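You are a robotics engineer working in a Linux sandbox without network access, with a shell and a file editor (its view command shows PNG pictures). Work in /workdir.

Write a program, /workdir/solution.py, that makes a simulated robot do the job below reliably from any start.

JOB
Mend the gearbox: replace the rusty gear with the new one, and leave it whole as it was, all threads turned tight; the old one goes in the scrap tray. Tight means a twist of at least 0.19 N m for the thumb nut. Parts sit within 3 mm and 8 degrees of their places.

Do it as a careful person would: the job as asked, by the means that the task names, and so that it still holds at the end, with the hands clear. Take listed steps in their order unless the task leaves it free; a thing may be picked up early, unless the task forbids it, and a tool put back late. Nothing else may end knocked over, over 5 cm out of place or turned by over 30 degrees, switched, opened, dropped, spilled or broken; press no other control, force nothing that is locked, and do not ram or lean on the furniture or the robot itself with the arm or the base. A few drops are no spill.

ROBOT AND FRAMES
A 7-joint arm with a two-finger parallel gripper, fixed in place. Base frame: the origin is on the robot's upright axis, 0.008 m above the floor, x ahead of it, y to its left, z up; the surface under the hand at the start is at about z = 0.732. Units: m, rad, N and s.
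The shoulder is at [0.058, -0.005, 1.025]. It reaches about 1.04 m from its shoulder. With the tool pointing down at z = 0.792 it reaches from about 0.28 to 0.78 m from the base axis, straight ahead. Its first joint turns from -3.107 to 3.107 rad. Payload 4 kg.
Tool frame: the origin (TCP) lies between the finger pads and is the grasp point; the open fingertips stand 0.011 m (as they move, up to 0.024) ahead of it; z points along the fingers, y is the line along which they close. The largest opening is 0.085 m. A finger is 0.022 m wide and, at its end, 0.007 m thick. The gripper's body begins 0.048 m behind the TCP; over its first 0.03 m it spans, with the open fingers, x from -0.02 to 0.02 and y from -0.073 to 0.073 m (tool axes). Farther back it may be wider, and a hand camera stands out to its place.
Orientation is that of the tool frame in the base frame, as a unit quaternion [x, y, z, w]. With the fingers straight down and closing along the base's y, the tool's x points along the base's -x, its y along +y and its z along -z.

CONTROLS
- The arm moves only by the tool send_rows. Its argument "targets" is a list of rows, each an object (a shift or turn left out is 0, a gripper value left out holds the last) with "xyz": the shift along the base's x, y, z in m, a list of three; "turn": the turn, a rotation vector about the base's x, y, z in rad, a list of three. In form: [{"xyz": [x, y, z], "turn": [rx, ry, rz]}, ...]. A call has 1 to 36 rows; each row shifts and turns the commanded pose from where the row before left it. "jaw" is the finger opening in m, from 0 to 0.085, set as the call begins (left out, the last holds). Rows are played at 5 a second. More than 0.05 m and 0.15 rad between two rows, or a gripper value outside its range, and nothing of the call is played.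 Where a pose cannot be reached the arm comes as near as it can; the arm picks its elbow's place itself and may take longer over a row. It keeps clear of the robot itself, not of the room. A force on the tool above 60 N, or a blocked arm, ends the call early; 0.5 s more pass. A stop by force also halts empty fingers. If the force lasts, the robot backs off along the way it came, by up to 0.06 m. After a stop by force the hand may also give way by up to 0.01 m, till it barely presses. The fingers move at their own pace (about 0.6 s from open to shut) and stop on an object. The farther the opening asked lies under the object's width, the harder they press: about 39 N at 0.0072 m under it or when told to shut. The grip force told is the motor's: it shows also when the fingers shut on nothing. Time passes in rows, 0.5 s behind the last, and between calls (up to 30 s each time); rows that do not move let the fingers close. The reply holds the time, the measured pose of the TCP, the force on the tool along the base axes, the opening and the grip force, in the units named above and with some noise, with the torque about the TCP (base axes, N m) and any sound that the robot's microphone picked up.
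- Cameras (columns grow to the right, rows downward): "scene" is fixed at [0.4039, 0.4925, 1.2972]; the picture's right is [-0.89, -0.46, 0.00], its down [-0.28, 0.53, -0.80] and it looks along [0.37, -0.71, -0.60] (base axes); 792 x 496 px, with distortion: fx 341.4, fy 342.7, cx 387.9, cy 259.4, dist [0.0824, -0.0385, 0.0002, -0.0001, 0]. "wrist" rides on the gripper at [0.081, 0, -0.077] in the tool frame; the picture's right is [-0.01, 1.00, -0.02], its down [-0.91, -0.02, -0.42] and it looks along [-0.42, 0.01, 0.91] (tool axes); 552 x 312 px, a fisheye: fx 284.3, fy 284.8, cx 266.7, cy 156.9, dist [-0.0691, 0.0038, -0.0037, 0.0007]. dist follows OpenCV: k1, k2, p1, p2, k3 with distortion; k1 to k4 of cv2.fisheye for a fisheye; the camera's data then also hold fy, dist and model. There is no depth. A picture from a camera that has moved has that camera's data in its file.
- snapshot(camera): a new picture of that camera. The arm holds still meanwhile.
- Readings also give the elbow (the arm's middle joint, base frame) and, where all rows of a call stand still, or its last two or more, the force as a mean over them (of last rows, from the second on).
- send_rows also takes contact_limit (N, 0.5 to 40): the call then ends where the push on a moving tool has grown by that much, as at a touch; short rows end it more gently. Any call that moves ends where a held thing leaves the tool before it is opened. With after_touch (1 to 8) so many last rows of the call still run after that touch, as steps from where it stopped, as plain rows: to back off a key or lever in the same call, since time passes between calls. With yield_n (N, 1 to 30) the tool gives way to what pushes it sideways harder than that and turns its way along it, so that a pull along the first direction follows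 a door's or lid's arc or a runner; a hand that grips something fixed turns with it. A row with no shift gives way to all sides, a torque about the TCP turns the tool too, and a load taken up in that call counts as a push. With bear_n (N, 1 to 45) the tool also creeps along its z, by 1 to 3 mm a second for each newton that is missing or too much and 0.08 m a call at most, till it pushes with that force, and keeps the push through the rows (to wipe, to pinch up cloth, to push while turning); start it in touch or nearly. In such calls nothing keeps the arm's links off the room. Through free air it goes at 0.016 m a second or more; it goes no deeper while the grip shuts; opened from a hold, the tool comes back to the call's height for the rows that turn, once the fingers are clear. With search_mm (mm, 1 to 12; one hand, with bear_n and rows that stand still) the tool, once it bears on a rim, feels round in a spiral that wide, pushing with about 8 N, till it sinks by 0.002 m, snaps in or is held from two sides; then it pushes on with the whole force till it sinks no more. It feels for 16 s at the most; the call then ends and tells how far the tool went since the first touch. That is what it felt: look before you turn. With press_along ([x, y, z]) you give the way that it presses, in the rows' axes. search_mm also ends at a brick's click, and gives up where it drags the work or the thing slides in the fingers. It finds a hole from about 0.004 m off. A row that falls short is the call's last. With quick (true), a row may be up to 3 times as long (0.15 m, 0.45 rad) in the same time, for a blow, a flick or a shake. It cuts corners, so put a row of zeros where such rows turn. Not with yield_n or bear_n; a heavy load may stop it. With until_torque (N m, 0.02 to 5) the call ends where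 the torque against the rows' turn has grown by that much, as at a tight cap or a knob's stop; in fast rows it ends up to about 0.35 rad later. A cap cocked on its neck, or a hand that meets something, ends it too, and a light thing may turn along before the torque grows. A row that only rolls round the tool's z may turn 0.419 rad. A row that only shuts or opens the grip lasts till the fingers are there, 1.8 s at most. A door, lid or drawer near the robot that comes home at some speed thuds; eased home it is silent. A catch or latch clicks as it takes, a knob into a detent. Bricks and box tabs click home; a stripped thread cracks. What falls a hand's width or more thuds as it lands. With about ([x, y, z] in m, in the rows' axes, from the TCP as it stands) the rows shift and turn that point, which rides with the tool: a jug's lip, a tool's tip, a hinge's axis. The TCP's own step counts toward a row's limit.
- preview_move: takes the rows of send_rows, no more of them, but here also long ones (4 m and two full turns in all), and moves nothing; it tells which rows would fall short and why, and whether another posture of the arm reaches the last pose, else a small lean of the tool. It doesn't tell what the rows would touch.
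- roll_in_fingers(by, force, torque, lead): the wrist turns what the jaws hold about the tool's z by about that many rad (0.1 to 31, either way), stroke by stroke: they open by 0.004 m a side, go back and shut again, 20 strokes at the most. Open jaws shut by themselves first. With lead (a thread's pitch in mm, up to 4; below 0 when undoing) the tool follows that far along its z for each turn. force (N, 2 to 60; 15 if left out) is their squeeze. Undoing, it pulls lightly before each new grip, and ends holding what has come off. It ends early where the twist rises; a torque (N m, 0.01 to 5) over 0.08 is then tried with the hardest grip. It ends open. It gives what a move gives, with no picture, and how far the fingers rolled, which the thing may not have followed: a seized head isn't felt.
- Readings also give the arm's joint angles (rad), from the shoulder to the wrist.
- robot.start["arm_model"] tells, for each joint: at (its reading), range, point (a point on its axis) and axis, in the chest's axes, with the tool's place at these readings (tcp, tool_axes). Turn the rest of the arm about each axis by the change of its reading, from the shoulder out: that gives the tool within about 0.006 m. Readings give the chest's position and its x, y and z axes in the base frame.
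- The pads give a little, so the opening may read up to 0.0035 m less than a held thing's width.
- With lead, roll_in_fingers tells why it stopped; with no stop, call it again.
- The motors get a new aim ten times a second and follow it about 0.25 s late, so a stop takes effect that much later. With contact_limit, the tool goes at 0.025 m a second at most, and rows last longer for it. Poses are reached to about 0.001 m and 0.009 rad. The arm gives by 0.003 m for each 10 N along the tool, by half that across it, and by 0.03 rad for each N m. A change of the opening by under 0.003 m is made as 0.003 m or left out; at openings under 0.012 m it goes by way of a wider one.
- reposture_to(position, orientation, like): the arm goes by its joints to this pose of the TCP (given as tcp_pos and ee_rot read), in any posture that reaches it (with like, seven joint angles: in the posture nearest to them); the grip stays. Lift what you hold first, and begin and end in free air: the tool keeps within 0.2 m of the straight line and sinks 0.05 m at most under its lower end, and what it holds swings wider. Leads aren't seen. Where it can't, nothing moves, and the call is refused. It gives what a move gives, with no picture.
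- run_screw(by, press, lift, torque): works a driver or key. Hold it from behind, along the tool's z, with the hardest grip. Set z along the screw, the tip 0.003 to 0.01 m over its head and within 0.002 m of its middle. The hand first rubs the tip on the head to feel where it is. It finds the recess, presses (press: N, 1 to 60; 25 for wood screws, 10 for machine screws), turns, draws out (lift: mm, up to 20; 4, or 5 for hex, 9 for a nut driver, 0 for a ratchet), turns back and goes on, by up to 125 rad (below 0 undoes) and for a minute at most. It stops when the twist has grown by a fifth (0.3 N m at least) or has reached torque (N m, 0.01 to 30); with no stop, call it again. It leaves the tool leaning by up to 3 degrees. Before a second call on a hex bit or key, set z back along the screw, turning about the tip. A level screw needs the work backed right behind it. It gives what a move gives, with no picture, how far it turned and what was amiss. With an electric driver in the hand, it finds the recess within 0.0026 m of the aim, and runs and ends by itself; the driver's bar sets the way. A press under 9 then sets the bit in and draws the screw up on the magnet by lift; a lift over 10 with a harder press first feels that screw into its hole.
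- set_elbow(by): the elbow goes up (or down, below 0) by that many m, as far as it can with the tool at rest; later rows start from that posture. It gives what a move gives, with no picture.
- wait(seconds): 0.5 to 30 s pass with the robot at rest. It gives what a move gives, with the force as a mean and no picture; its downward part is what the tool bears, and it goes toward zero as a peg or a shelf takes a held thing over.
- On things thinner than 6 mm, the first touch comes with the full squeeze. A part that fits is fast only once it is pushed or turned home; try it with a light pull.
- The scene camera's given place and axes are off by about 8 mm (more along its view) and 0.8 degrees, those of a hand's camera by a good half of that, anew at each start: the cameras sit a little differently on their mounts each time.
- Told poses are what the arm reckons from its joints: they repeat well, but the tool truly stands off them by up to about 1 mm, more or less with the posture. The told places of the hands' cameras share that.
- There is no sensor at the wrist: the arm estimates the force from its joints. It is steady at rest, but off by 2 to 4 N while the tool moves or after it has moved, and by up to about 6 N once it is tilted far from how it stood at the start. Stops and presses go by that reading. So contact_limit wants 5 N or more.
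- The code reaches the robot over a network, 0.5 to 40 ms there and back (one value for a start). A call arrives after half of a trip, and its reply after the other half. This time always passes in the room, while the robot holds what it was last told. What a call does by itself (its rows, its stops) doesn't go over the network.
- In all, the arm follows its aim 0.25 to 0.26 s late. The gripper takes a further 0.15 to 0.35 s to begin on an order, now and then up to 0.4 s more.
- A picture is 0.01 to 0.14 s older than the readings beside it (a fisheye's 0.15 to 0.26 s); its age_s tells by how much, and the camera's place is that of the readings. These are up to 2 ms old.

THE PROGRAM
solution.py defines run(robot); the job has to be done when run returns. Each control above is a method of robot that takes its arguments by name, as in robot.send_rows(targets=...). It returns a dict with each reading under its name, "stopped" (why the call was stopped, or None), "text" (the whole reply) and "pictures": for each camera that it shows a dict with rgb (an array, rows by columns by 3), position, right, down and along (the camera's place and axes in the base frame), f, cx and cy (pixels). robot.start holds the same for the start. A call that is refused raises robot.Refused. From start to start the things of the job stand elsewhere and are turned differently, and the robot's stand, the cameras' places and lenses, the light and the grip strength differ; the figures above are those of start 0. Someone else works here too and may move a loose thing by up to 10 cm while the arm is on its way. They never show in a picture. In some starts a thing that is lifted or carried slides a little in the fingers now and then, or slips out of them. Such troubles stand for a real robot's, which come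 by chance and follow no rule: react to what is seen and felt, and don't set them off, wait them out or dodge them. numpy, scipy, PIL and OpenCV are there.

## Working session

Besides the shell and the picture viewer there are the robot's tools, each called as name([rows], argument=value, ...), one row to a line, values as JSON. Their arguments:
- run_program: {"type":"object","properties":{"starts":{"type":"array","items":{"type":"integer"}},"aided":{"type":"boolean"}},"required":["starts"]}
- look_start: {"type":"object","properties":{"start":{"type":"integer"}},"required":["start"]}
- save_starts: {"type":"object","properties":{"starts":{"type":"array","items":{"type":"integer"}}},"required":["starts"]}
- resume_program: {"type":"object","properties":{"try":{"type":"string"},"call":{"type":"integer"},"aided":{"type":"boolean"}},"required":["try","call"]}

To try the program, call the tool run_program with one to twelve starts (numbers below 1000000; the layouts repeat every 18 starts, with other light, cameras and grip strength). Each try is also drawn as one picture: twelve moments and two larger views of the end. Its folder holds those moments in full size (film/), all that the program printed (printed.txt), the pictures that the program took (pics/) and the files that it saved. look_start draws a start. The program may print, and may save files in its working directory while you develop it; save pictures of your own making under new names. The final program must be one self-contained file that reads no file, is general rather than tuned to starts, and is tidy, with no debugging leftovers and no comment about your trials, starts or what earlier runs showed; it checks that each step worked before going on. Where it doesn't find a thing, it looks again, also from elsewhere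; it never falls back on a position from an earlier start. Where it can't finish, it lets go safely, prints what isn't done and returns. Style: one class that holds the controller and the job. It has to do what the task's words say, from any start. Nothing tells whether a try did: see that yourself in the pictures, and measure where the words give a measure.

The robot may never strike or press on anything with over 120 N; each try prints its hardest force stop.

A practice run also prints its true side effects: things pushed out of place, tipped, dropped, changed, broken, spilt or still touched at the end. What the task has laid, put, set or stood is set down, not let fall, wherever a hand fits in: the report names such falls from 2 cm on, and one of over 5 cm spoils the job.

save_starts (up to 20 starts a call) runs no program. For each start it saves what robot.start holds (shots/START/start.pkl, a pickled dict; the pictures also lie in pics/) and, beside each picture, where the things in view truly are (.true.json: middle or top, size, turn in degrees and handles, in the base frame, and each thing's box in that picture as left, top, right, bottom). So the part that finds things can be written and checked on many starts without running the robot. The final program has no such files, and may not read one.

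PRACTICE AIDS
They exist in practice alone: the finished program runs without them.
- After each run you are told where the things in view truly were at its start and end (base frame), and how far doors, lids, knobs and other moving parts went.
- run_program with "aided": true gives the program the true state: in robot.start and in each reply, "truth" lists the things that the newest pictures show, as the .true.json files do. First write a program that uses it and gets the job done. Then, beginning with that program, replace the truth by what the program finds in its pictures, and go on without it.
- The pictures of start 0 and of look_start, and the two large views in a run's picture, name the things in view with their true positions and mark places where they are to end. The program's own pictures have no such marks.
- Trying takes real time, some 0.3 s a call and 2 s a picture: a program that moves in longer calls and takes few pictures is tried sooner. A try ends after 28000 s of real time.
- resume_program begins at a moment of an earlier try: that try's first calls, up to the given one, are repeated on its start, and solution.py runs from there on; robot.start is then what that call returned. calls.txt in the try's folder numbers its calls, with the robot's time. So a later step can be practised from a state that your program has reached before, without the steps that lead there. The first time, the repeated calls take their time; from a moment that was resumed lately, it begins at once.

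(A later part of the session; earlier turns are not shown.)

```bash
cd /workdir && cat > dev/lg.sh <<'E'
#!/bin/bash
# lg.sh run from-call to-call : compact log
awk -v a=$2 -v b=$3 '{c=substr($1,2)+0} c>=a&&c<=b' /workdir/runs/$1/log.txt | grep -v "snap\|>hunt\|>locate\|>grip_on\|see_held\|>sight\|>held_sq" | sed 's/j3,7 [-0-9.]* [-0-9.]*//; s/tz [-0-9.]* //; s/000000000[0-9]*//; s/stopped: //; s/, /,/g; s/^\[\([0-9]*\) [0-9]*\]/\1/; s/  */ /g; s/contact_limit/cl/; s/aimerr/e/; s/ {}//' | awk '/ fit /{f=$0; next} {if(f!=""){print f; f=""} print}' | cut -c1-${4:-135}
E
chmod +x dev/lg.sh; grep -n "DROP" runs/026_start15/log.txt; dev/lg.sh 026_start15 53 68 170; echo; dev/lg.sh 026_start5 124 130; grep -h "HUNT\|DROP\|PLAN" runs/026_start5/log.txt | cut -c1-150
```

```text
53 fit NUT 1 q 0.96 d [-1.5,0.2,1.7,0.7,1.1,0.0] at [514.1,165.5,787.1]
53 in hand [-7.5,-0.0,7.4,-0.3,0.7,-0.0]
54 send 5 p [521.0,162.0,806.6] e [-6.3,14.1,32.5] f [-2.4,-0.8,-10.7] w 0.0248 stops so far: 3,the hardest at 87 N stopped in row 3: the force on the tool passed its lim
55 send 21 {'cl': 6} p [521.0,162.0,806.8] e [-6.3,14.1,52.7] f [-0.9,-0.1,-11.9] w 0.0248 stops so far: 3,the hardest at 87 N stopped in row 3: TOUCH
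56 send 21 p [545.3,-111.6,806.2] e [-9.2,13.3,24.1] f [-21.5,-0.1,34.3] w 0.0248 stops so far: 3,the hardest at 87 N
57 fit NUT 1 q 0.98 d [0.0,-0.4,0.2,-0.2,0.7,0.0] at [540.5,-103.7,787.7]
57 in hand [-8.4,-0.4,7.5,-0.3,0.6,-0.0]
58 send 5 p [544.3,-112.2,806.6] e [-11.0,13.4,32.6] f [-5.5,0.9,-10.0] w 0.0248 stops so far: 4,the hardest at 87 N stopped in row 3: the force on the tool passed its li
59 send 21 {'cl': 6} p [544.6,-112.0,807.5] e [-10.7,13.6,53.5] f [-2.8,1.2,-12.9] w 0.0248 stops so far: 4,the hardest at 87 N stopped in row 2: TOUCH
60 send 23 p [584.3,218.4,806.7] e [-9.2,15.2,24.7] f [-12.8,-7.9,29.4] w 0.0248 stops so far: 4,the hardest at 87 N
61 fit NUT 1 q 0.96 d [-1.2,0.2,1.3,0.6,1.2,0.0] at [573.8,223.0,787.9]
61 in hand [-10.7,-0.4,7.5,-0.3,0.7,-0.0]
62 send 5 p [584.5,218.3,806.7] e [-11.1,16.0,32.6] f [-4.3,-0.5,-9.7] w 0.0248 stops so far: 5,the hardest at 87 N stopped in row 4: the force on the tool passed its lim
63 send 21 {'cl': 6} p [584.5,218.4,806.8] e [-11.1,16.1,52.7] f [-4.0,-1.6,-11.9] w 0.0248 stops so far: 5,the hardest at 87 N stopped in row 2: TOUCH
63 !park RuntimeError('there is no free place for the first nut')
63 !take_off RuntimeError('there is no free place for the first nut')
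63 >park [] first nut
64 send 19 p [420.6,62.5,805.9] e [-13.8,17.4,23.8] f [-20.7,-2.2,46.9] w 0.0248 stops so far: 5,the hardest at 87 N
65 fit NUT 1 q 0.98 d [-2.4,0.3,2.3,-0.6,3.4,0.0] at [410.8,70.2,786.5]
65 in hand [-12.6,0.0,7.6,-0.3,0.6,-0.0]
66 send 5 p [420.7,62.6,806.9] e [-14.9,19.0,32.9] f [-4.4,1.8,-10.9] w 0.0248 stops so far: 6,the hardest at 87 N stopped in row 2: the force on the tool passed its limi
67 send 22 {'cl': 6} p [420.6,62.1,807.3] e [-15.0,18.5,53.3] f [-0.5,0.3,-13.5] w 0.0248 stops so far: 6,the hardest at 87 N stopped in row 2: TOUCH
68 send 17 p [461.8,-94.8,805.5] e [-15.4,14.6,23.5] f [-16.8,-4.9,43.8] w 0.0252 stops so far: 6,the hardest at 87 N

124 send 16 {'jaw': 0.0} p [692.7,262.3,819.2] e [-0.1,-1.0,-6.4] f [4.8,0.8,-3.2] w 0.0252 
125 send 14 {'jaw': 0.036} p [692.4,262.7,817.9] e [-0.4,-0.6,-4.5] f [1.8,-1.4,-1.2] w 0.036 
126 send 16 {'jaw': 0.0} p [692.8,262.5,819.9] e [-0.0,-0.8,-6.5] f [5.7,0.7,-2.1] w 0.0256 
127 send 14 {'jaw': 0.036} p [692.6,262.1,818.0] e [-0.2,-1.2,-5.1] f [0.9,0.6,-1.5] w 0.0364 
128 send 16 {'jaw': 0.0} p [692.5,262.3,822.3] e [-0.3,-1.0,-4.8] f [2.0,0.6,-1.4] w 0.0259 
129 send 14 {'jaw': 0.036} p [691.9,262.2,818.7] e [-0.9,-1.1,-5.1] f [1.9,-1.0,-1.3] w 0.0364 
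130 send 16 {'jaw': 0.0} p [692.6,262.5,822.2] e [-0.2,-0.8,-5.6] f [5.0,1.8,-3.8] w 0.0256 
[52 177] DROP ('first nut', 'take_off')
[61 197]    HUNT first nut 0.72 [464.9, 181.6, 750.0] tilt 176 [([0.465, 0.18, 0.749], 180), ([0.693, 0.262, 0.795], 0)]
[67 219]    HUNT first nut 0.71 [464.9, 181.9, 749.6] tilt 179 [([0.465, 0.18, 0.749], 180), ([0.693, 0.262, 0.795], 0)]
[67 219]    PLAN first nut 36 roll 2.4 tilt 0.42 pinch [-6.0, -0.0, -21.5]
[87 273]    HUNT first nut 0.68 [539.1, 112.3, 756.6] tilt 90 [([0.539, 0.112, 0.755], 90), ([0.693, 0.262, 0.795], 0)]
[87 273]    PLAN first nut 36 roll -0.61 tilt 0.42 pinch [0.0, 0.0, -16.5]
```

```bash
cd /workdir && dev/lg.sh 026_start15 33 52 120 | tail -22; echo; dev/lg.sh 026_start5 100 114 120; grep -h "^\[10[3-9] " runs/026_start5/log.txt | grep -o "j3,7.*" | cut -c1-200
```

```text
35 send 14 {'jaw': 0.036} p [589.3,84.6,809.8] e [0.1,0.3,0.9] f [-0.3,2.0,0.6] w 0.036 
36 send 16 {'jaw': 0.0} p [590.6,84.0,811.4] e [1.4,-0.3,-1.5] f [0.6,1.3,-3.0] w 0.0256 
37 send 14 {'jaw': 0.036} p [589.2,84.4,810.4] e [-0.0,0.1,0.8] f [0.8,0.8,0.1] w 0.0364 
38 send 16 {'jaw': 0.0} p [591.0,83.6,812.1] e [1.8,-0.7,-1.5] f [0.1,1.1,-4.0] w 0.026 
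39 send 14 {'jaw': 0.036} p [588.6,84.6,810.9] e [-0.6,0.3,0.6] f [-2.5,1.0,-0.3] w 0.0355 
40 send 16 {'jaw': 0.0} p [591.0,83.4,812.9] e [1.8,-0.9,-1.4] f [0.4,0.9,-4.2] w 0.026 
41 send 14 {'jaw': 0.036} p [589.4,84.5,811.6] e [0.2,0.2,0.5] f [-3.0,-0.5,0.5] w 0.036 
42 send 16 {'jaw': 0.0} p [590.6,83.7,813.8] e [1.4,-0.6,-1.3] f [1.2,1.1,-3.7] w 0.0256 
43 send 7 p [588.3,80.6,819.7] e [-0.9,-3.7,-7.4] f [1.2,-3.1,-17.0] w 0.0256 
43 <pick True
43 >park [] first nut
44 send 14 p [505.5,78.1,809.8] e [-0.5,6.8,25.3] f [-10.4,2.1,23.5] w 0.0248 
45 fit NUT 1 q 0.95 d [-1.3,-0.2,2.1,-0.1,0.6,0.0] at [502.1,80.7,787.4]
45 in hand [-4.3,-0.2,4.6,-0.1,0.6,0.0]
46 send 5 p [507.0,77.5,806.4] e [-2.2,8.5,32.4] f [-5.3,-0.7,-8.1] w 0.0248 stops so far: 1,the hardest at 84 N stopped
47 send 20 {'cl': 6} p [507.1,77.3,807.1] e [-2.1,8.3,53.1] f [-2.5,-1.2,-12.9] w 0.0248 stops so far: 1,the hardest at 
48 send 14 p [478.7,-8.4,805.7] e [-5.0,8.2,23.7] f [-20.6,-3.8,45.4] w 0.0252 stops so far: 1,the hardest at 84 N
49 fit NUT 1 q 0.93 d [-2.2,-0.1,2.2,-0.9,3.0,0.0] at [475.1,-3.8,786.4]
49 in hand [-5.9,-0.3,7.7,-1.0,-0.5,-0.0]
50 send 5 p [478.4,-8.1,806.1] e [-6.7,10.0,32.1] f [-4.8,1.8,-11.5] w 0.0252 stops so far: 2,the hardest at 84 N stoppe
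51 send 20 {'cl': 6} p [478.4,-8.2,806.2] e [-6.7,9.9,52.2] f [-3.6,0.6,-11.6] w 0.0252 stops so far: 2,the hardest at 8
52 send 17 p [520.4,161.8,806.8] e [-6.0,13.2,24.8] f [-12.1,-3.0,33.8] w 0.0248 stops so far: 2,the hardest at 84 N

100 send 6 p [521.9,122.1,793.3] e [0.1,0.1,-0.1] f [0.1,-1.4,-2.5] w 0.0364 
101 fit NUT 1 q 0.88 d [-0.7,2.2,-3.0,4.5,3.2,0.0] at [537.9,115.8,739.0]
101 <sight True
101 <take_off True
101 >take_off ['second nut'] 
101 >pick ['second nut'] 
101 >reach_for ['second nut'] 
102 send 29 {'jaw': 0.036} p [693.3,262.8,842.9] e [0.1,-0.3,0.1] f [1.6,-0.5,-0.8] w 0.0364 
103 set_ 0 {'by': 0.2} p [693.4,262.4,842.8] e [0.1,-0.6,-0.0] f [1.0,-0.8,-1.6] w 0.0364 out of reach,approached as far
104 fit NUT 1 q 0.99 d [0.2,0.0,0.2,-0.0,0.0,0.0] at [692.8,263.3,788.8]
105 send 5 p [692.6,263.2,835.1] e [-0.2,-0.1,-0.7] f [0.7,0.6,-1.4] w 0.0364 
106 send 9 {'cl': 6} p [692.7,262.6,815.3] e [-0.1,-0.7,-0.5] f [0.6,-0.5,-1.5] w 0.0364 
107 send 1 {'jaw': 0.0} p [692.9,262.6,815.4] e [0.1,-0.7,-0.4] f [1.8,-0.5,-2.1] w 0.0259 
107 >unscrew ['second nut'] 
108 send 16 {'jaw': 0.0} p [692.8,262.1,815.7] e [-0.0,-1.2,-4.1] f [3.8,-0.6,-0.5] w 0.0259 out of reach,approached as 
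109 send 14 {'jaw': 0.036} p [692.5,262.0,812.2] e [-0.3,-1.3,-4.3] f [1.5,0.1,-2.0] w 0.0356 
110 send 16 {'jaw': 0.0} p [693.0,262.4,813.0] e [0.2,-0.9,-7.5] f [8.5,2.6,-5.9] w 0.0256 
111 send 14 {'jaw': 0.036} p [691.8,262.4,812.7] e [-1.0,-0.9,-4.5] f [0.2,1.7,-1.8] w 0.0364 
112 send 16 {'jaw': 0.0} p [693.2,262.4,813.4] e [0.4,-0.9,-7.8] f [5.9,0.7,-5.4] w 0.0252 
113 send 14 {'jaw': 0.036} p [692.1,262.5,813.5] e [-0.7,-0.8,-4.5] f [2.2,0.0,-0.8] w 0.036 
114 send 16 {'jaw': 0.0} p [693.4,262.6,814.5] e [0.6,-0.7,-7.5] f [7.9,0.0,-6.4] w 0.0252 
j3,7 -0.094 0.815 out of reach, approached as far as the arm can: row 1
j3,7 -0.208 0.766 
j3,7 -0.51 0.658 
j3,7 -0.51 0.66 
j3,7 -1.768 3.067 out of reach, approached as far as the arm can: row 8 (row 8: joint 7 at its end (1 is at the shoulder); short by 0.001 m and 0.052 rad)
j3,7 -1.824 -1.534 
```

```bash
cd /workdir && cat src/vision.py
```

```text
"""Mends the gearbox: nuts, cover and rod off, rusty gear to the scrap tray, new gear in, all back on.

Everything is found with the wrist camera, by fitting outline models of the parts to edges in its pictures.
Poses are 4 x 4 matrices. A part's frame has z up and its origin at the part's foot. The hand's frame lies at
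the TCP, with z pointing back along the fingers and the camera on its -x side.
"""
import itertools
import math
import re
from types import SimpleNamespace as Record

import cv2
import numpy as np
from scipy.spatial.transform import Rotation

MM = 0.001
UP = np.array([0.0, 0.0, 1.0])


# ---------------------------------------------------------------------------------------------------- poses

def frame(at=(0, 0, 0), yaw=0.0, lean=0.0):
    pose = np.eye(4)
    pose[:3, :3] = Rotation.from_euler('ZY', [yaw, lean]).as_matrix()
    pose[:3, 3] = at
    return pose


def nudge(step):
    """The pose for a shift and a rotation vector, given as six numbers."""
    pose = frame(step[:3])
    pose[:3, :3] = Rotation.from_rotvec(step[3:]).as_matrix()
    return pose


def offset(start, end):
    """The six numbers that nudge one pose into another."""
    pose = np.linalg.inv(start) @ end
    return np.r_[pose[:3, 3], Rotation.from_matrix(pose[:3, :3]).as_rotvec()]


def raised(pose, by):
    return frame(by * UP) @ pose


def turned(pose, pivot, turn):
    """A pose turned about a point by a rotation vector."""
    return nudge(np.r_[pivot, turn]) @ frame(-pivot) @ pose


def placed(pose, points):
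    return points @ pose[:3, :3].T + pose[:3, 3]


def placed_each(poses, points):
    return points @ poses[:, :3, :3].transpose(0, 2, 1) + poses[:, None, :3, 3]


def yaw_of(pose):
    return math.atan2(-pose[0, 1], pose[1, 1])


def tilt_of(pose):
    return math.acos(np.clip(pose[2, 2], -1, 1))


def wrap(angle):
    return (angle + math.pi) % (2 * math.pi) - math.pi


def apart(a, b):
    """The horizontal distance between two poses."""
    return math.hypot(*(a[:2, 3] - b[:2, 3]))


# ---------------------------------------------------------------------------------------------------- models

def disc(x, y, radius, low, high, edges='t', hole=False):
    """An upright cylinder, in mm. Its edges: bottom (b), top (t), top with dark beyond (d), top from afar (f)."""
    angles = np.linspace(0, 2 * math.pi, max(16, round(3.5 * radius)), endpoint=False)
    out = np.c_[np.cos(angles), np.sin(angles)]
    return Record(rim=([x, y] + radius * out) * MM, out=out, low=low * MM, high=high * MM, edges=edges, hole=hole,
                  covers=lambda p: np.hypot(p[..., 0] - x * MM, p[..., 1] - y * MM) < radius * MM)


def box(x0, x1, y0, y1, low, high, edges='t', hole=False):
    """An upright box, in mm."""
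    corners = np.array([[x0, y0], [x1, y0], [x1, y1], [x0, y1]], float)
    rim, out = [], []
    for a, b in zip(corners, np.roll(corners, -1, axis=0)):
        length = np.linalg.norm(b - a)
        along, margin = (b - a) / length, min(4, length / 4)
        for s in np.linspace(margin, length - margin, max(2, round(length / 3.5))):
            rim.append(a + s * along)
            out.append([along[1], -along[0]])
    middle, half = corners.mean(axis=0) * MM, np.ptp(corners, axis=0) / 2 * MM
    return Record(rim=np.array(rim) * MM, out=np.array(out), low=low * MM, high=high * MM, edges=edges, hole=hole,
                  covers=lambda p: (abs(p[..., 0] - middle[0]) < half[0]) & (abs(p[..., 1] - middle[1]) < half[1]))


def teeth(count, radius, high):
    """A gear's teeth, in mm, which show as dark radial lines (l)."""
    angles = (np.arange(count) + 0.5) * 2 * math.pi / count
    radial = np.c_[np.cos(angles), np.sin(angles)]
    return Record(rim=radius * radial * MM, out=radial[:, ::-1] * [-1, 1], low=high * MM, high=high * MM, edges='l',
                  hole=False, covers=lambda p: False)


def model(solids, base=None, lift=0.0, **facts):
    """A part made of solids (a hole cuts those listed before it), maybe standing at lift on a base part."""
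    def fills(points):
        local = points - lift * UP
        filled = np.zeros(points.shape[:-1], bool)
        for s in solids:
            here = s.covers(local) & (local[..., 2] > s.low) & (local[..., 2] <= s.high)
            filled = filled & ~here if s.hole else filled | here
        return filled | base.fills(points) if base else filled

    def summit(points):
        height = np.full(points.shape[:-1], -1.0)
        for s in solids:
            height = np.where(s.covers(points), s.low if s.hole else np.maximum(height, s.high), height)
        return height

    rows = [base.outline] if base else []
    for s in solids:
        for edge in s.edges:
            each = np.ones(len(s.rim))
            rows.append(np.c_[s.rim, each * (lift + (s.low if edge == 'b' else s.high)), -s.out if s.hole else s.out,
                              0 * each, each * ord(edge), each * (s.high - s.low)])
    outline = np.vstack(rows)
    points, out, facing = outline[:, :3], outline[:, 3:6], np.where(outline[:, 6:7] == ord('b'), -UP, UP)
    bare = (fills(points - 0.2 * MM * (out + facing)) & ~fills(points + 0.6 * MM * out - 0.2 * MM * facing)
            & ~fills(points + 0.4 * MM * (facing - out))) | (outline[:, 6] == ord('l'))
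    outline, points, out, facing, kind = outline[bare], points[bare], out[bare], facing[bare], outline[bare, 6]
    hull = np.array([(*point, height) for s in solids if not s.hole for point in s.rim for height in (s.low, s.high)])
    return Record(fills=fills, summit=summit, hull=hull, outline=outline, points=points, out=out, facing=facing,
                  along=np.cross(facing, out), core=points - 1.4 * MM * (out + facing), wall=outline[:, 7],
                  top=kind != ord('b'), line=kind == ord('l'), rough=kind == ord('f'), dark=kind == ord('d'),
                  **{'tint': None, 'turns': [0.0], **facts})


def pinch(x, z, back, width, opening, across=None):
    """A way to grip a part, in mm: about a point, with the TCP so far back, on a round face or along a direction."""
    return Record(at=np.array([x, 0, z]) * MM, tcp=np.array([x, 0, z + back]) * MM, back=back * MM, width=width * MM,
                  opening=opening * MM, across=across)


def purple(lab):
    return np.clip((np.minimum(lab[..., 1], lab[..., 1] - 1.5 * lab[..., 2] - 6) - 4) / 10, 0, 1)


def red(lab):
    return np.clip((lab[..., 1] - 0.35 * abs(lab[..., 2] - 15) - 0.2 * lab[..., 0] - 8) / 10, 0, 1)


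def grey(lab):
    return np.clip(1.5 - np.hypot(lab[..., 1], lab[..., 2]) / 12, 0, 1) * np.clip((60 - lab[..., 0]) / 30, 0, 1)


STUDS = ((-40, -50), (40, 50))
COVER_SOLIDS = [box(-79, 69, -40, 40, 0, 3.2, 'tb'), disc(5, 0, 16.8, 3, 16), disc(5, 0, 4.6, 16, 19),
                disc(-57, 0, 12, 3, 8.3, ''), disc(-57, 0, 7.2, -1, 8.3, hole=True),
                *[disc(x, y, 11, 0, 3.2, 'tb') for x, y in STUDS],
                *[disc(x, y, 3.5, -1, 3.2, hole=True) for x, y in STUDS]]

# tint: the colour of the face at that height; turns: the yaws to try in a search; room: the free radius that the
# part needs on the table; pinches: the first is for fitting the part, the others for when it has fallen awkwardly.
OPEN_CASE = model([box(-100, 100, -65, 65, 0, 8, 'tb'), box(-79, 69, -39.7, 39.7, 8, 42.5),
                   box(-75.2, 65.2, -36.3, 36.3, 10, 42.5, hole=True), disc(-57, 0, 5.9, 10, 58.6),
                   disc(-57, 0, 12, 10, 27, ''), disc(-20, 0, 4, 10, 39, ''), box(22, 108, -8, 8, 16, 27, ''),
                   *[disc(x, y, 10.5, 8, 42.3) for x, y in STUDS], *[disc(x, y, 2.5, 42, 60.7) for x, y in STUDS]])
SHUT_CASE = model(COVER_SOLIDS, OPEN_CASE, 42.5 * MM, tint=purple, face=45.7 * MM, turns=np.radians(range(0, 360, 4)))
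COVER = model(COVER_SOLIDS, tint=purple, face=3.2 * MM, turns=np.radians(range(0, 360, 3)), room=0.1,
              pinches=[pinch(5, 11, 19.5, 33.2, 48)])
NUT = model([disc(0, 0, 7, 0, 6, 'b'), disc(0, 0, 13, 6, 15, 'tb'), disc(0, 0, 3.2, 0, 15, 'db', hole=True)],
            room=0.055, pinches=[pinch(0, 10.5, 16.5, 25.4, 36)])
ROD = model([disc(0, 0, 20, 0, 8, 'tb'), box(15, 42, -4.5, 4.5, 0, 8), disc(46, 0, 8.6, 0, 8, 'tb'),
             disc(0, 0, 16, -1, 8, hole=True), disc(46, 0, 4.7, -1, 8, hole=True)],
            turns=np.radians(range(0, 360, 4)), room=0.075,
            pinches=[pinch(0, 4, 21, 39.6, 44), pinch(0, 4, 21, 39.6, 52), pinch(46, 4, 22, 17, 27),
                     pinch(0, 4, 24, 8, 26, UP), pinch(17.3, 4, 13, 74.5, 84, np.array([1.0, 0, 0]))])
GEAR = model([disc(0, 0, 25.5, 0, 7, 'f'), disc(0, 0, 24, 0, 8, ''), teeth(30, 25.3, 7.2), disc(6, 0, 15, 8, 17.9, 'd'),
              disc(0, 0, 6.45, -1, 17.9, 'd', hole=True)], tint=grey, face=7 * MM, turns=np.radians(range(0, 360, 15)),
             room=0.06, pinches=[pinch(6, 13.5, 20, 30.1, 38), pinch(0, 4, 18, 53, 66)])
RUSTY_GEAR = model([disc(0, 0, 25.5, 0, 7, 'f'), disc(0, 0, 24, 0, 8), disc(6, 0, 15, 8, 17.9),
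                    disc(0, 0, 6.45, -1, 17.9, hole=True)], turns=GEAR.turns, room=0.06, pinches=GEAR.pinches)
WASHER = model([disc(0, 0, 15, 0, 3, 'tb'), disc(0, 0, 4.4, 0, 3, hole=True)], room=0.055,
               pinches=[pinch(0, 2, 22, 29.8, 38)])
BUSH = model([disc(0, 0, 6.4, 0, 20, 'tb'), disc(0, 0, 4.4, 0, 20, 'tb', hole=True)], room=0.05,
             pinches=[pinch(0, 10, 20, 12.4, 24)])
TRAY = model([box(-54.8, 54.8, -54.8, 54.8, 0, 25, 'tb'), box(-52, 52, -52, 52, 3, 25, '', hole=True)], tint=red,
             face=3 * MM, turns=np.radians(range(0, 90, 4)))


def fingertip(opening):
    """How far the fingertips stand ahead of the TCP."""
    return np.interp(opening / MM, [8, 26, 36, 56, 70, 85], [25, 24.4, 23.6, 20.5, 17, 11.5]) * MM


# ---------------------------------------------------------------------------------------------------- pictures

def make_view(picture, hand, opening):
    """A wrist picture with the told poses of the camera and the hand."""
    eye = frame(picture['position'])
    eye[:3, :3] = Rotation.from_matrix(np.array([picture[k] for k in ('right', 'down', 'along')]).T).as_matrix()
    rgb = np.asarray(picture['rgb'], np.float32) / 255
    lab = cv2.cvtColor(rgb, cv2.COLOR_RGB2Lab)
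    return Record(rgb=rgb, lab=lab, eye=eye, hand=hand, opening=opening, dist=np.array(picture['dist']),
                  focal=np.array([picture['f'], picture['fy']]), centre=np.array([picture['cx'], picture['cy']]))


def project(view, mount, points):
    """Fisheye pixels of points. The mount takes the camera's told pose to its true one."""
    eye = view.eye @ mount
    local = (points - eye[:3, 3]) @ eye[:3, :3]
    radial = np.maximum(np.hypot(local[..., 0], local[..., 1]), 1e-9)
    angle = np.arctan2(radial, local[..., 2])
    bent = np.where(angle < 1.3, angle * np.polyval([*view.dist[::-1], 1], angle ** 2), 10)
    return view.centre + view.focal * (bent / radial)[..., None] * local[..., :2]


def sample(image, pixels, how=cv2.INTER_LINEAR):
    pixels = pixels.astype(np.float32)
    return cv2.remap(image, pixels[..., 0], pixels[..., 1], how)


def clear_pixels(view, mount):
    """1 where the picture shows the room, 0 at its rim and on the fingers."""
    mask = np.zeros(view.lab.shape[:2], np.float32)
    cv2.circle(mask, tuple(view.centre.round().astype(int).tolist()), 275, 1, -1)
    mask[:3] = mask[-3:] = mask[:, :3] = mask[:, -3:] = 0
    half, tip = view.opening / 2 / MM, -fingertip(view.opening) / MM
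    for side in (-1, 1):
        for depth, inner, outer, low, high in ((12, -0.5, 9, -1, 38), (12, 6, 16, 12, 45), (19, 8, 55, 40, 60)):
            corners = itertools.product((-depth, depth), (side * (half + inner), side * (half + outer)),
                                        (tip + low, tip + high))
            pixels = project(view, mount, placed(view.hand, np.array(list(corners)) * MM))
            cv2.fillConvexPoly(mask, cv2.convexHull(pixels.round().astype(np.int32)), 0)
    return mask


def grain(lab, blur):
    """Edge direction at each pixel, as a vector of twice its angle that is shorter for faint edges."""
    lab = lab * np.float32([1, 1.5, 1.5])
    gx, gy = cv2.Sobel(lab, -1, 1, 0, scale=1 / 8), cv2.Sobel(lab, -1, 0, 1, scale=1 / 8)
    xx, yy, xy = (gx * gx).sum(-1), (gy * gy).sum(-1), (gx * gy).sum(-1)
    return cv2.GaussianBlur(np.dstack([xx - yy, 2 * xy]) / (xx + yy + 6)[..., None], (0, 0), blur)


def curved(lab):
    """0 where the pixels lie on long straight edges, else 1."""
    field, pixels = grain(lab, 2.0), np.dstack(np.meshgrid(*map(np.arange, lab.shape[1::-1])))
    angle, strength = np.arctan2(field[..., 1], field[..., 0]) / 2, (field ** 2).sum(-1) + 1e-4
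    along = np.dstack([-np.sin(angle), np.cos(angle)])
    runs_on = [np.min([(sample(field, pixels + sign * reach * along) * field).sum(-1) for reach in (12, 24, 36)], axis=0)
               for sign in (-1, 1)]
    return np.clip(1.5 - 2.5 * np.max(runs_on, axis=0) / strength, 0, 1)


def doubled(direction):
    x, y = direction[..., 0], direction[..., 1]
    return np.stack([x * x - y * y, 2 * x * y], -1) / (x * x + y * y + 1e-30)[..., None]


def level_grid(centre, span, cell):
    steps = np.arange(-round(span / cell), round(span / cell) + 1) * cell
    return np.dstack([*np.meshgrid(steps, steps), np.zeros((len(steps),) * 2)]) + centre


def sweep(part, views, mount, centre, span, cell, turns=None, count=1):
    """The likeliest poses of an upright part with its foot on a level square about the centre."""
    size = np.linalg.norm(part.points[:, :2], axis=1).max() + 0.015
    grid, window = level_grid(centre, span + size, cell), level_grid(np.zeros(3), size, cell)
    middle, masks = len(window) // 2, [clear_pixels(view, mount) for view in views]

    def from_above(height, measure):
        total, weights = 0, 1e-9
        for view, mask in zip(views, masks):
            pixels = project(view, mount, grid + height * UP)
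            ray = view.eye[:3, 3] - grid
            weight = cv2.erode(sample(mask, pixels), np.ones((3, 3))) * (ray[..., 2] / (ray ** 2).sum(-1)) ** 4
            total = total + weight[..., None] * measure(sample(view.lab, pixels))
            weights = weights + weight[..., None]
        return (total / weights).astype(np.float32)

    heights = np.where(part.top & ~part.line, (part.points[:, 2] / 0.003).round(), -1)
    levels = [heights == h for h in np.unique(heights) if h >= 0]
    fields = [from_above(part.points[level, 2].mean(), lambda lab: grain(lab, 0.6)) for level in levels]
    tint = from_above(part.face, lambda lab: part.tint(lab)[..., None])[..., 0] if part.tint else None
    best, best_yaw = np.full(grid.shape[:2], -1.0), np.zeros(grid.shape[:2])
    for yaw in part.turns if turns is None else turns:
        score, turn = 0, frame(yaw=yaw)
        for level, field in zip(levels, fields):
            kernel = np.zeros((*window.shape[:2], 2), np.float32)
            x, y = (placed(turn, part.points[level])[:, :2] / cell).round().astype(int).T + middle
            np.add.at(kernel, (y, x), doubled(placed(turn, part.out[level])) / (heights >= 0).sum())
            score = score + sum(cv2.filter2D(field[..., k], -1, kernel[..., k]) for k in (0, 1))
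        if part.tint:
            face = part.fills(placed(turn.T, window) + (part.face - 0.2 * MM) * UP).astype(np.float32)
            fringe = cv2.dilate(face, np.ones((3, 3)), iterations=round(0.012 / cell)) - face
            score = score + 0.5 * cv2.filter2D(tint, -1, face / face.sum() - fringe / fringe.sum())
        best_yaw[score > best] = yaw
        best = np.maximum(best, score)
    best[abs(grid - centre).max(-1) > span] = -1
    found = []
    while len(found) < count and best.max() > 0:
        peak = np.unravel_index(best.argmax(), best.shape)
        found.append(frame(grid[peak], best_yaw[peak]))
        best[np.linalg.norm(grid - grid[peak], axis=-1) < 0.015] = -1
    return found


def visible(part, view, mount, pose, others):
    """Which points of a part's outline a picture shows as edges of their own."""
    points, eye = placed(pose, part.points), (view.eye @ mount)[:3, 3]
    out, facing = part.out @ pose[:3, :3].T, part.facing @ pose[:3, :3].T
    distance = np.linalg.norm(eye - points, axis=1)
    rays = (eye - points) / distance[:, None]
    wall = (out * rays).sum(1) * part.wall / distance * view.focal[0]
    shown = np.where((facing * rays).sum(1) > 0, (wall < 0.3) | (wall > 4) | part.dark, wall > 0.3) & ~part.rough
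    shown &= sample(clear_pixels(view, mount), project(view, mount, points)[None])[0] > 0.99
    steps = np.r_[0.8, np.arange(2, 12, 1.5), np.arange(12, 100, 2.5)][:, None] * MM
    sight = (points + 0.3 * MM * (out + facing))[:, None] + rays[:, None] * steps
    for body, where in [(part, pose), *others]:
        shown &= ~body.fills(placed(np.linalg.inv(where), sight)).any(1)
    return shown


def image_normals(part, view, mount, pose, shown):
    pixels = project(view, mount, placed(pose, part.points[shown]))
    along = project(view, mount, placed(pose, part.points[shown] + 0.1 * MM * part.along[shown])) - pixels
    along /= np.linalg.norm(along, axis=-1, keepdims=True) + 1e-12
    return pixels, along[:, ::-1] * [-1, 1]


def match(part, view, mount, pose, shown, reach):
    """Finds, within reach pixels across each shown outline point, the edge that belongs to it."""
    pixels, normals = image_normals(part, view, mount, pose, shown)
    across = np.arange(-reach - 2.5, reach + 2.6, 0.5)
    line = pixels[:, None] + across[:, None] * normals[:, None]
    profile = sum(sample(view.lab, line + k * normals[:, None, ::-1] * [1, -1], cv2.INTER_CUBIC) for k in (-1, 0, 1))
    change = (profile[:, 6:-2] - profile[:, 2:-6]) * [1, 1.5, 1.5] / 6
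    slope = np.linalg.norm(change, axis=-1) * ~(part.dark[shown, None] & (change[..., 0] > 0))
    trough = np.maximum(profile[:, 8:, 0] + profile[:, :-8, 0] - 2 * profile[:, 4:-4, 0], 0) / 8
    signal = np.where(part.line[shown, None], trough, slope)
    before, here, after, across = signal[:, :-2], signal[:, 1:-1], signal[:, 2:], across[5:-5]
    merit = ((here >= before) & (here > after)) * np.minimum(here, 8 + 0.2 * here) * np.exp(-0.5 * (across / reach) ** 2)
    pick = np.arange(len(pixels)), merit.argmax(1)
    curve = np.minimum(before[pick] - 2 * here[pick] + after[pick], -1e-6)
    strength = np.where(merit[pick] > 0, here[pick], 0)
    miss = np.where(strength > 0, across[pick[1]] + 0.25 * (before[pick] - after[pick]) / curve, 0)
    return Record(view=view, points=part.points[shown], pixels=pixels + miss[:, None] * normals, normals=normals,
                  weights=np.clip(strength / 6, 0, 1) / np.hypot(1, 4 * miss / reach),
                  hits=(strength > 2) & (abs(miss) < 1))


def solve(matches, anchor, spread, pose, mount, mount_spread=None):
    """One least-squares step for a pose, known to the spread about the anchor, and maybe for the mount."""
    def unpack(x):
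        return anchor @ nudge(x[:6]), mount if mount_spread is None else nudge(x[6:])

    def misses(x):
        where, camera = unpack(x)
        return np.concatenate([((project(m.view, camera, placed(where, m.points)) - m.pixels) * m.normals).sum(1)
                               * m.weights for m in matches] + [x / spreads])

    x, spreads = offset(anchor, pose), np.array(spread, float)
    if mount_spread is not None:
        x, spreads = np.r_[x, offset(np.eye(4), mount)], np.r_[spreads, mount_spread]
    now = misses(x)
    slopes = np.array([misses(x + 1e-6 * unit) - now for unit in np.eye(len(x))]).T / 1e-6
    return unpack(x - np.linalg.lstsq(slopes, now, rcond=None)[0])


def fit(part, views, mount, anchor, spread, others=(), reaches=(6, 5, 4, 3, 3, 3, 2, 2), mount_spread=None, least=0.0):
    """Refines a pose on the pictures' edges. Its quality is the share of the shown outline that lies on edges, where
    at least so much of the outline counts as shown."""
    pose, hits = anchor, np.zeros(0)
    for k, reach in enumerate(reaches):
        if k % 3 == 0:
            shown = [visible(part, view, mount, pose, others) & ~(part.line & (reach > 3)) for view in views]
        matches = [match(part, view, mount, pose, s, reach) for view, s in zip(views, shown) if s.any()]
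        if not matches:
            break
        pose, mount = solve(matches, anchor, spread, pose, mount, mount_spread)
        hits = np.concatenate([m.hits for m in matches])
    return Record(pose=pose, mount=mount, quality=hits.sum() / max(len(hits), 30, len(views) * least * len(part.points)))


def agreement(part, views, mount, poses, blur):
    """For each of many poses, how well the part's outline agrees with the pictures' edges."""
    some = np.flatnonzero(~part.line)[::max(1, round(len(part.points) / 50))]
    points, along, scores = part.points[some], part.along[some], np.zeros(len(poses))
    for view in views:
        mask = clear_pixels(view, mount) * (1 if part is COVER else curved(view.lab))
        field = grain(view.lab, blur) * mask[..., None]
        for first in range(0, len(poses), 2000):
            batch = poses[first:first + 2000]
            rays = (view.eye[:3, 3] - batch[:, None, :3, 3]) @ batch[:, :3, :3] - points
            shown = ((rays * part.out[some]).sum(-1) > 0) | (rays[..., 2] * part.facing[some, 2] > 0)
            pixels, ahead = (project(view, mount, placed_each(batch, p)) for p in (points, points + 0.1 * MM * along))
            scores[first:first + 2000] -= ((sample(field, pixels) * doubled(ahead - pixels)).sum(-1) * shown).sum(1)
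    return scores


def spread(level, height, tilt, yaw):
    """How well a pose is known beforehand, from mm and degrees."""
    return np.r_[np.array([level, level, height]) * MM, np.radians([tilt, tilt, yaw])]


def best_of(fits):
    return max(fits, key=lambda f: f.quality, default=Record(pose=np.eye(4), quality=0))


def resting(part, views, mount, guess, others, height):
    """The pose of a loose part near a guess whose height is known to so many mm: upright, unless it clearly leans."""
    if tilt_of(guess) > 0.35:
        return fit(part, views, mount, guess, spread(1.5, 1.5, 3, 3), others)
    upright = frame(guess[:3, 3], yaw_of(guess))
    flat = best_of(fit(part, views, mount, upright @ frame(yaw=turn), spread(3, height, 0.05, 10), others)
                   for turn in (0, -0.2, 0.2)[:len(part.turns)])
    if not 0.2 < flat.quality < 0.9:
        return flat
    top = placed(flat.pose, part.points[:, 2].max() * UP)
    leans = [turned(flat.pose, top, 0.17 * np.array([math.cos(a), math.sin(a), 0])) for a in np.arange(6) * math.pi / 3]
    leaning = best_of(fit(part, views, mount, pose, spread(3, 4, 5, 10), others) for pose in [guess, *leans])
    return leaning if leaning.quality > flat.quality + 0.08 and tilt_of(leaning.pose) > 0.06 else flat


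def relief(bodies, centre):
    """A function that tells the height of the table, or of the bodies on it, under points near a centre."""
    cell = 1.5 * MM
    grid = level_grid(centre, 0.3, cell)
    heights = np.max([grid[..., 2]] + [pose[2, 3] + body.summit(placed(np.linalg.inv(pose), grid))
                                       for body, pose in bodies], axis=0)

    def ground(points):
        cells = ((points - grid[0, 0]) / cell).round().astype(int).clip(0, len(grid) - 1)
        return heights[cells[..., 1], cells[..., 0]]
    return ground


def has_room(part, pose, others, table):
    """Whether a part could be at a pose without sinking into the table or other bodies."""
    core = placed(pose, part.core)
    sunk = [core[:, 2] < table - MM] + [body.fills(placed(np.linalg.inv(where), core)) for body, where in others]
    return np.any(sunk, axis=0).mean() < 0.15


def tumbled(part, views, mount, guess, ground):
    """Likely poses of a part that fell about a guess and may lie any way up, by a random search that narrows."""
    random, middle = np.random.default_rng(0), frame(part.pinches[0].at)
    poses, core = (guess @ middle)[None], part.core[::3] - middle[:3, 3]
    for count, shift, turn, blur, keep in ((150000, 0.1, 2.0, 2.5, 400), (60000, 0.006, 1.0, 1.8, 100),
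                                           (30000, 0.003, 0.4, 1.2, 30), (15000, 0.0015, 0.15, 1.0, 12)):
        poses = poses[np.arange(count) % len(poses)]
        steps = random.normal(size=(2, count, 3)) * random.uniform(0.05, 1, (2, count, 1))
        poses[:, :3, 3] += shift * steps[0] * [1, 1, min(1, 0.02 / shift)]
        poses[:, :3, :3] = Rotation.from_rotvec(turn * steps[1]).as_matrix() @ poses[:, :3, :3]
        points = placed_each(poses, core)
        sunk = (ground(points) - points[..., 2]).max(1) + MM
        poses[:, 2, 3] += np.where((random.random(count) < 0.6) | (sunk > 0) & (shift > 0.01), sunk, 0)
        poses = poses[np.linalg.norm(poses[:, :2, 3] - guess[:2, 3], axis=1) < 0.16]
        poses = poses[np.argsort(-agreement(part, views, mount, poses, blur))[:count // 5]]
        kinds = np.c_[poses[:, :2, 3] / 0.012, poses[:, :3, 2] / 0.7].round()
        poses = poses[np.sort(np.unique(kinds, axis=0, return_index=True)[1])[:keep]]
    return poses @ np.linalg.inv(middle)


MOUNT_SPREAD = np.r_[[4 * MM] * 3, [0.005] * 3]


def calibrate(views, guess):
    """The shut case's pose and the camera's mount, from pictures taken all round the hand's axis."""
    def settle(view, about, heights, flips):
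        turns = [yaw_of(about) + flip + math.radians(d) for flip in flips for d in range(-6, 7, 2)]
        fits = [fit(SHUT_CASE, [view], np.eye(4), start, spread(10, 10, 1, 5)) for height in heights
                for start in sweep(SHUT_CASE, [view], np.eye(4), about[:3, 3] + height * UP, 0.04, 0.002, turns)]
        return best_of(fits)

    first = settle(views[0], guess, np.arange(-0.032, 0.033, 0.008), (0, math.pi))
    alone = [settle(view, first.pose, (-0.003, 0.003), (0,)) for view in views]
    best = max(alone, key=lambda f: f.quality)
    pose = anchor = frame(best.pose[:3, 3], yaw_of(best.pose))
    mount, loose = np.eye(4), spread(20, 10, 0.01, 10)
    matches = [match(SHUT_CASE, view, mount, f.pose, visible(SHUT_CASE, view, mount, f.pose, ()), 2)
               for view, f in zip(views, alone) if f.quality > 0.8 * best.quality > 0]
    for _ in range(3 if matches else 0):
        pose, mount = solve(matches, anchor, loose, pose, mount, MOUNT_SPREAD)
    return fit(SHUT_CASE, views, mount, pose, loose, mount_spread=MOUNT_SPREAD)


def bare_table(views, mount, centre, span, cell):
    """A level grid about the case, and where on it the pictures show the table's own colour, unbroken."""
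    grid = level_grid(centre, span, cell)
    ring = abs(np.linalg.norm(grid - centre, axis=-1) - 0.17) < 0.05
    total, weights = 0, 1e-9
    for view in views:
        pixels = project(view, mount, grid)
        seen = cv2.erode(sample(clear_pixels(view, mount), pixels), np.ones((3, 3))) > 0.99
        if (seen & ring).sum() < 0.15 * ring.sum():
            continue
        colour = np.log(sample(cv2.GaussianBlur(view.rgb, (0, 0), 2), pixels) + 0.03)
        light = colour.mean(-1, keepdims=True)
        colour = np.dstack([(colour - light) / 0.13, light / 0.6])
        odd = np.linalg.norm(colour - np.median(colour[seen & ring], axis=0), axis=-1)
        odd += np.hypot(*np.gradient(light[..., 0])) / 0.15
        ray = view.eye[:3, 3] - grid
        weight = seen * (ray[..., 2] / (ray ** 2).sum(-1)) ** 4
        total, weights = total + weight * np.minimum(odd, 3), weights + weight
    bare = ((total / weights < 1.3) & (weights > 1e-6)).astype(np.uint8)
    labels = cv2.connectedComponents(cv2.morphologyEx(bare, cv2.MORPH_OPEN, np.ones((3, 3))), connectivity=4)[1]
    return grid, np.isin(labels, np.nonzero(np.bincount(labels[ring]) > 0.1 * ring.sum())[0]) & (labels > 0)
```

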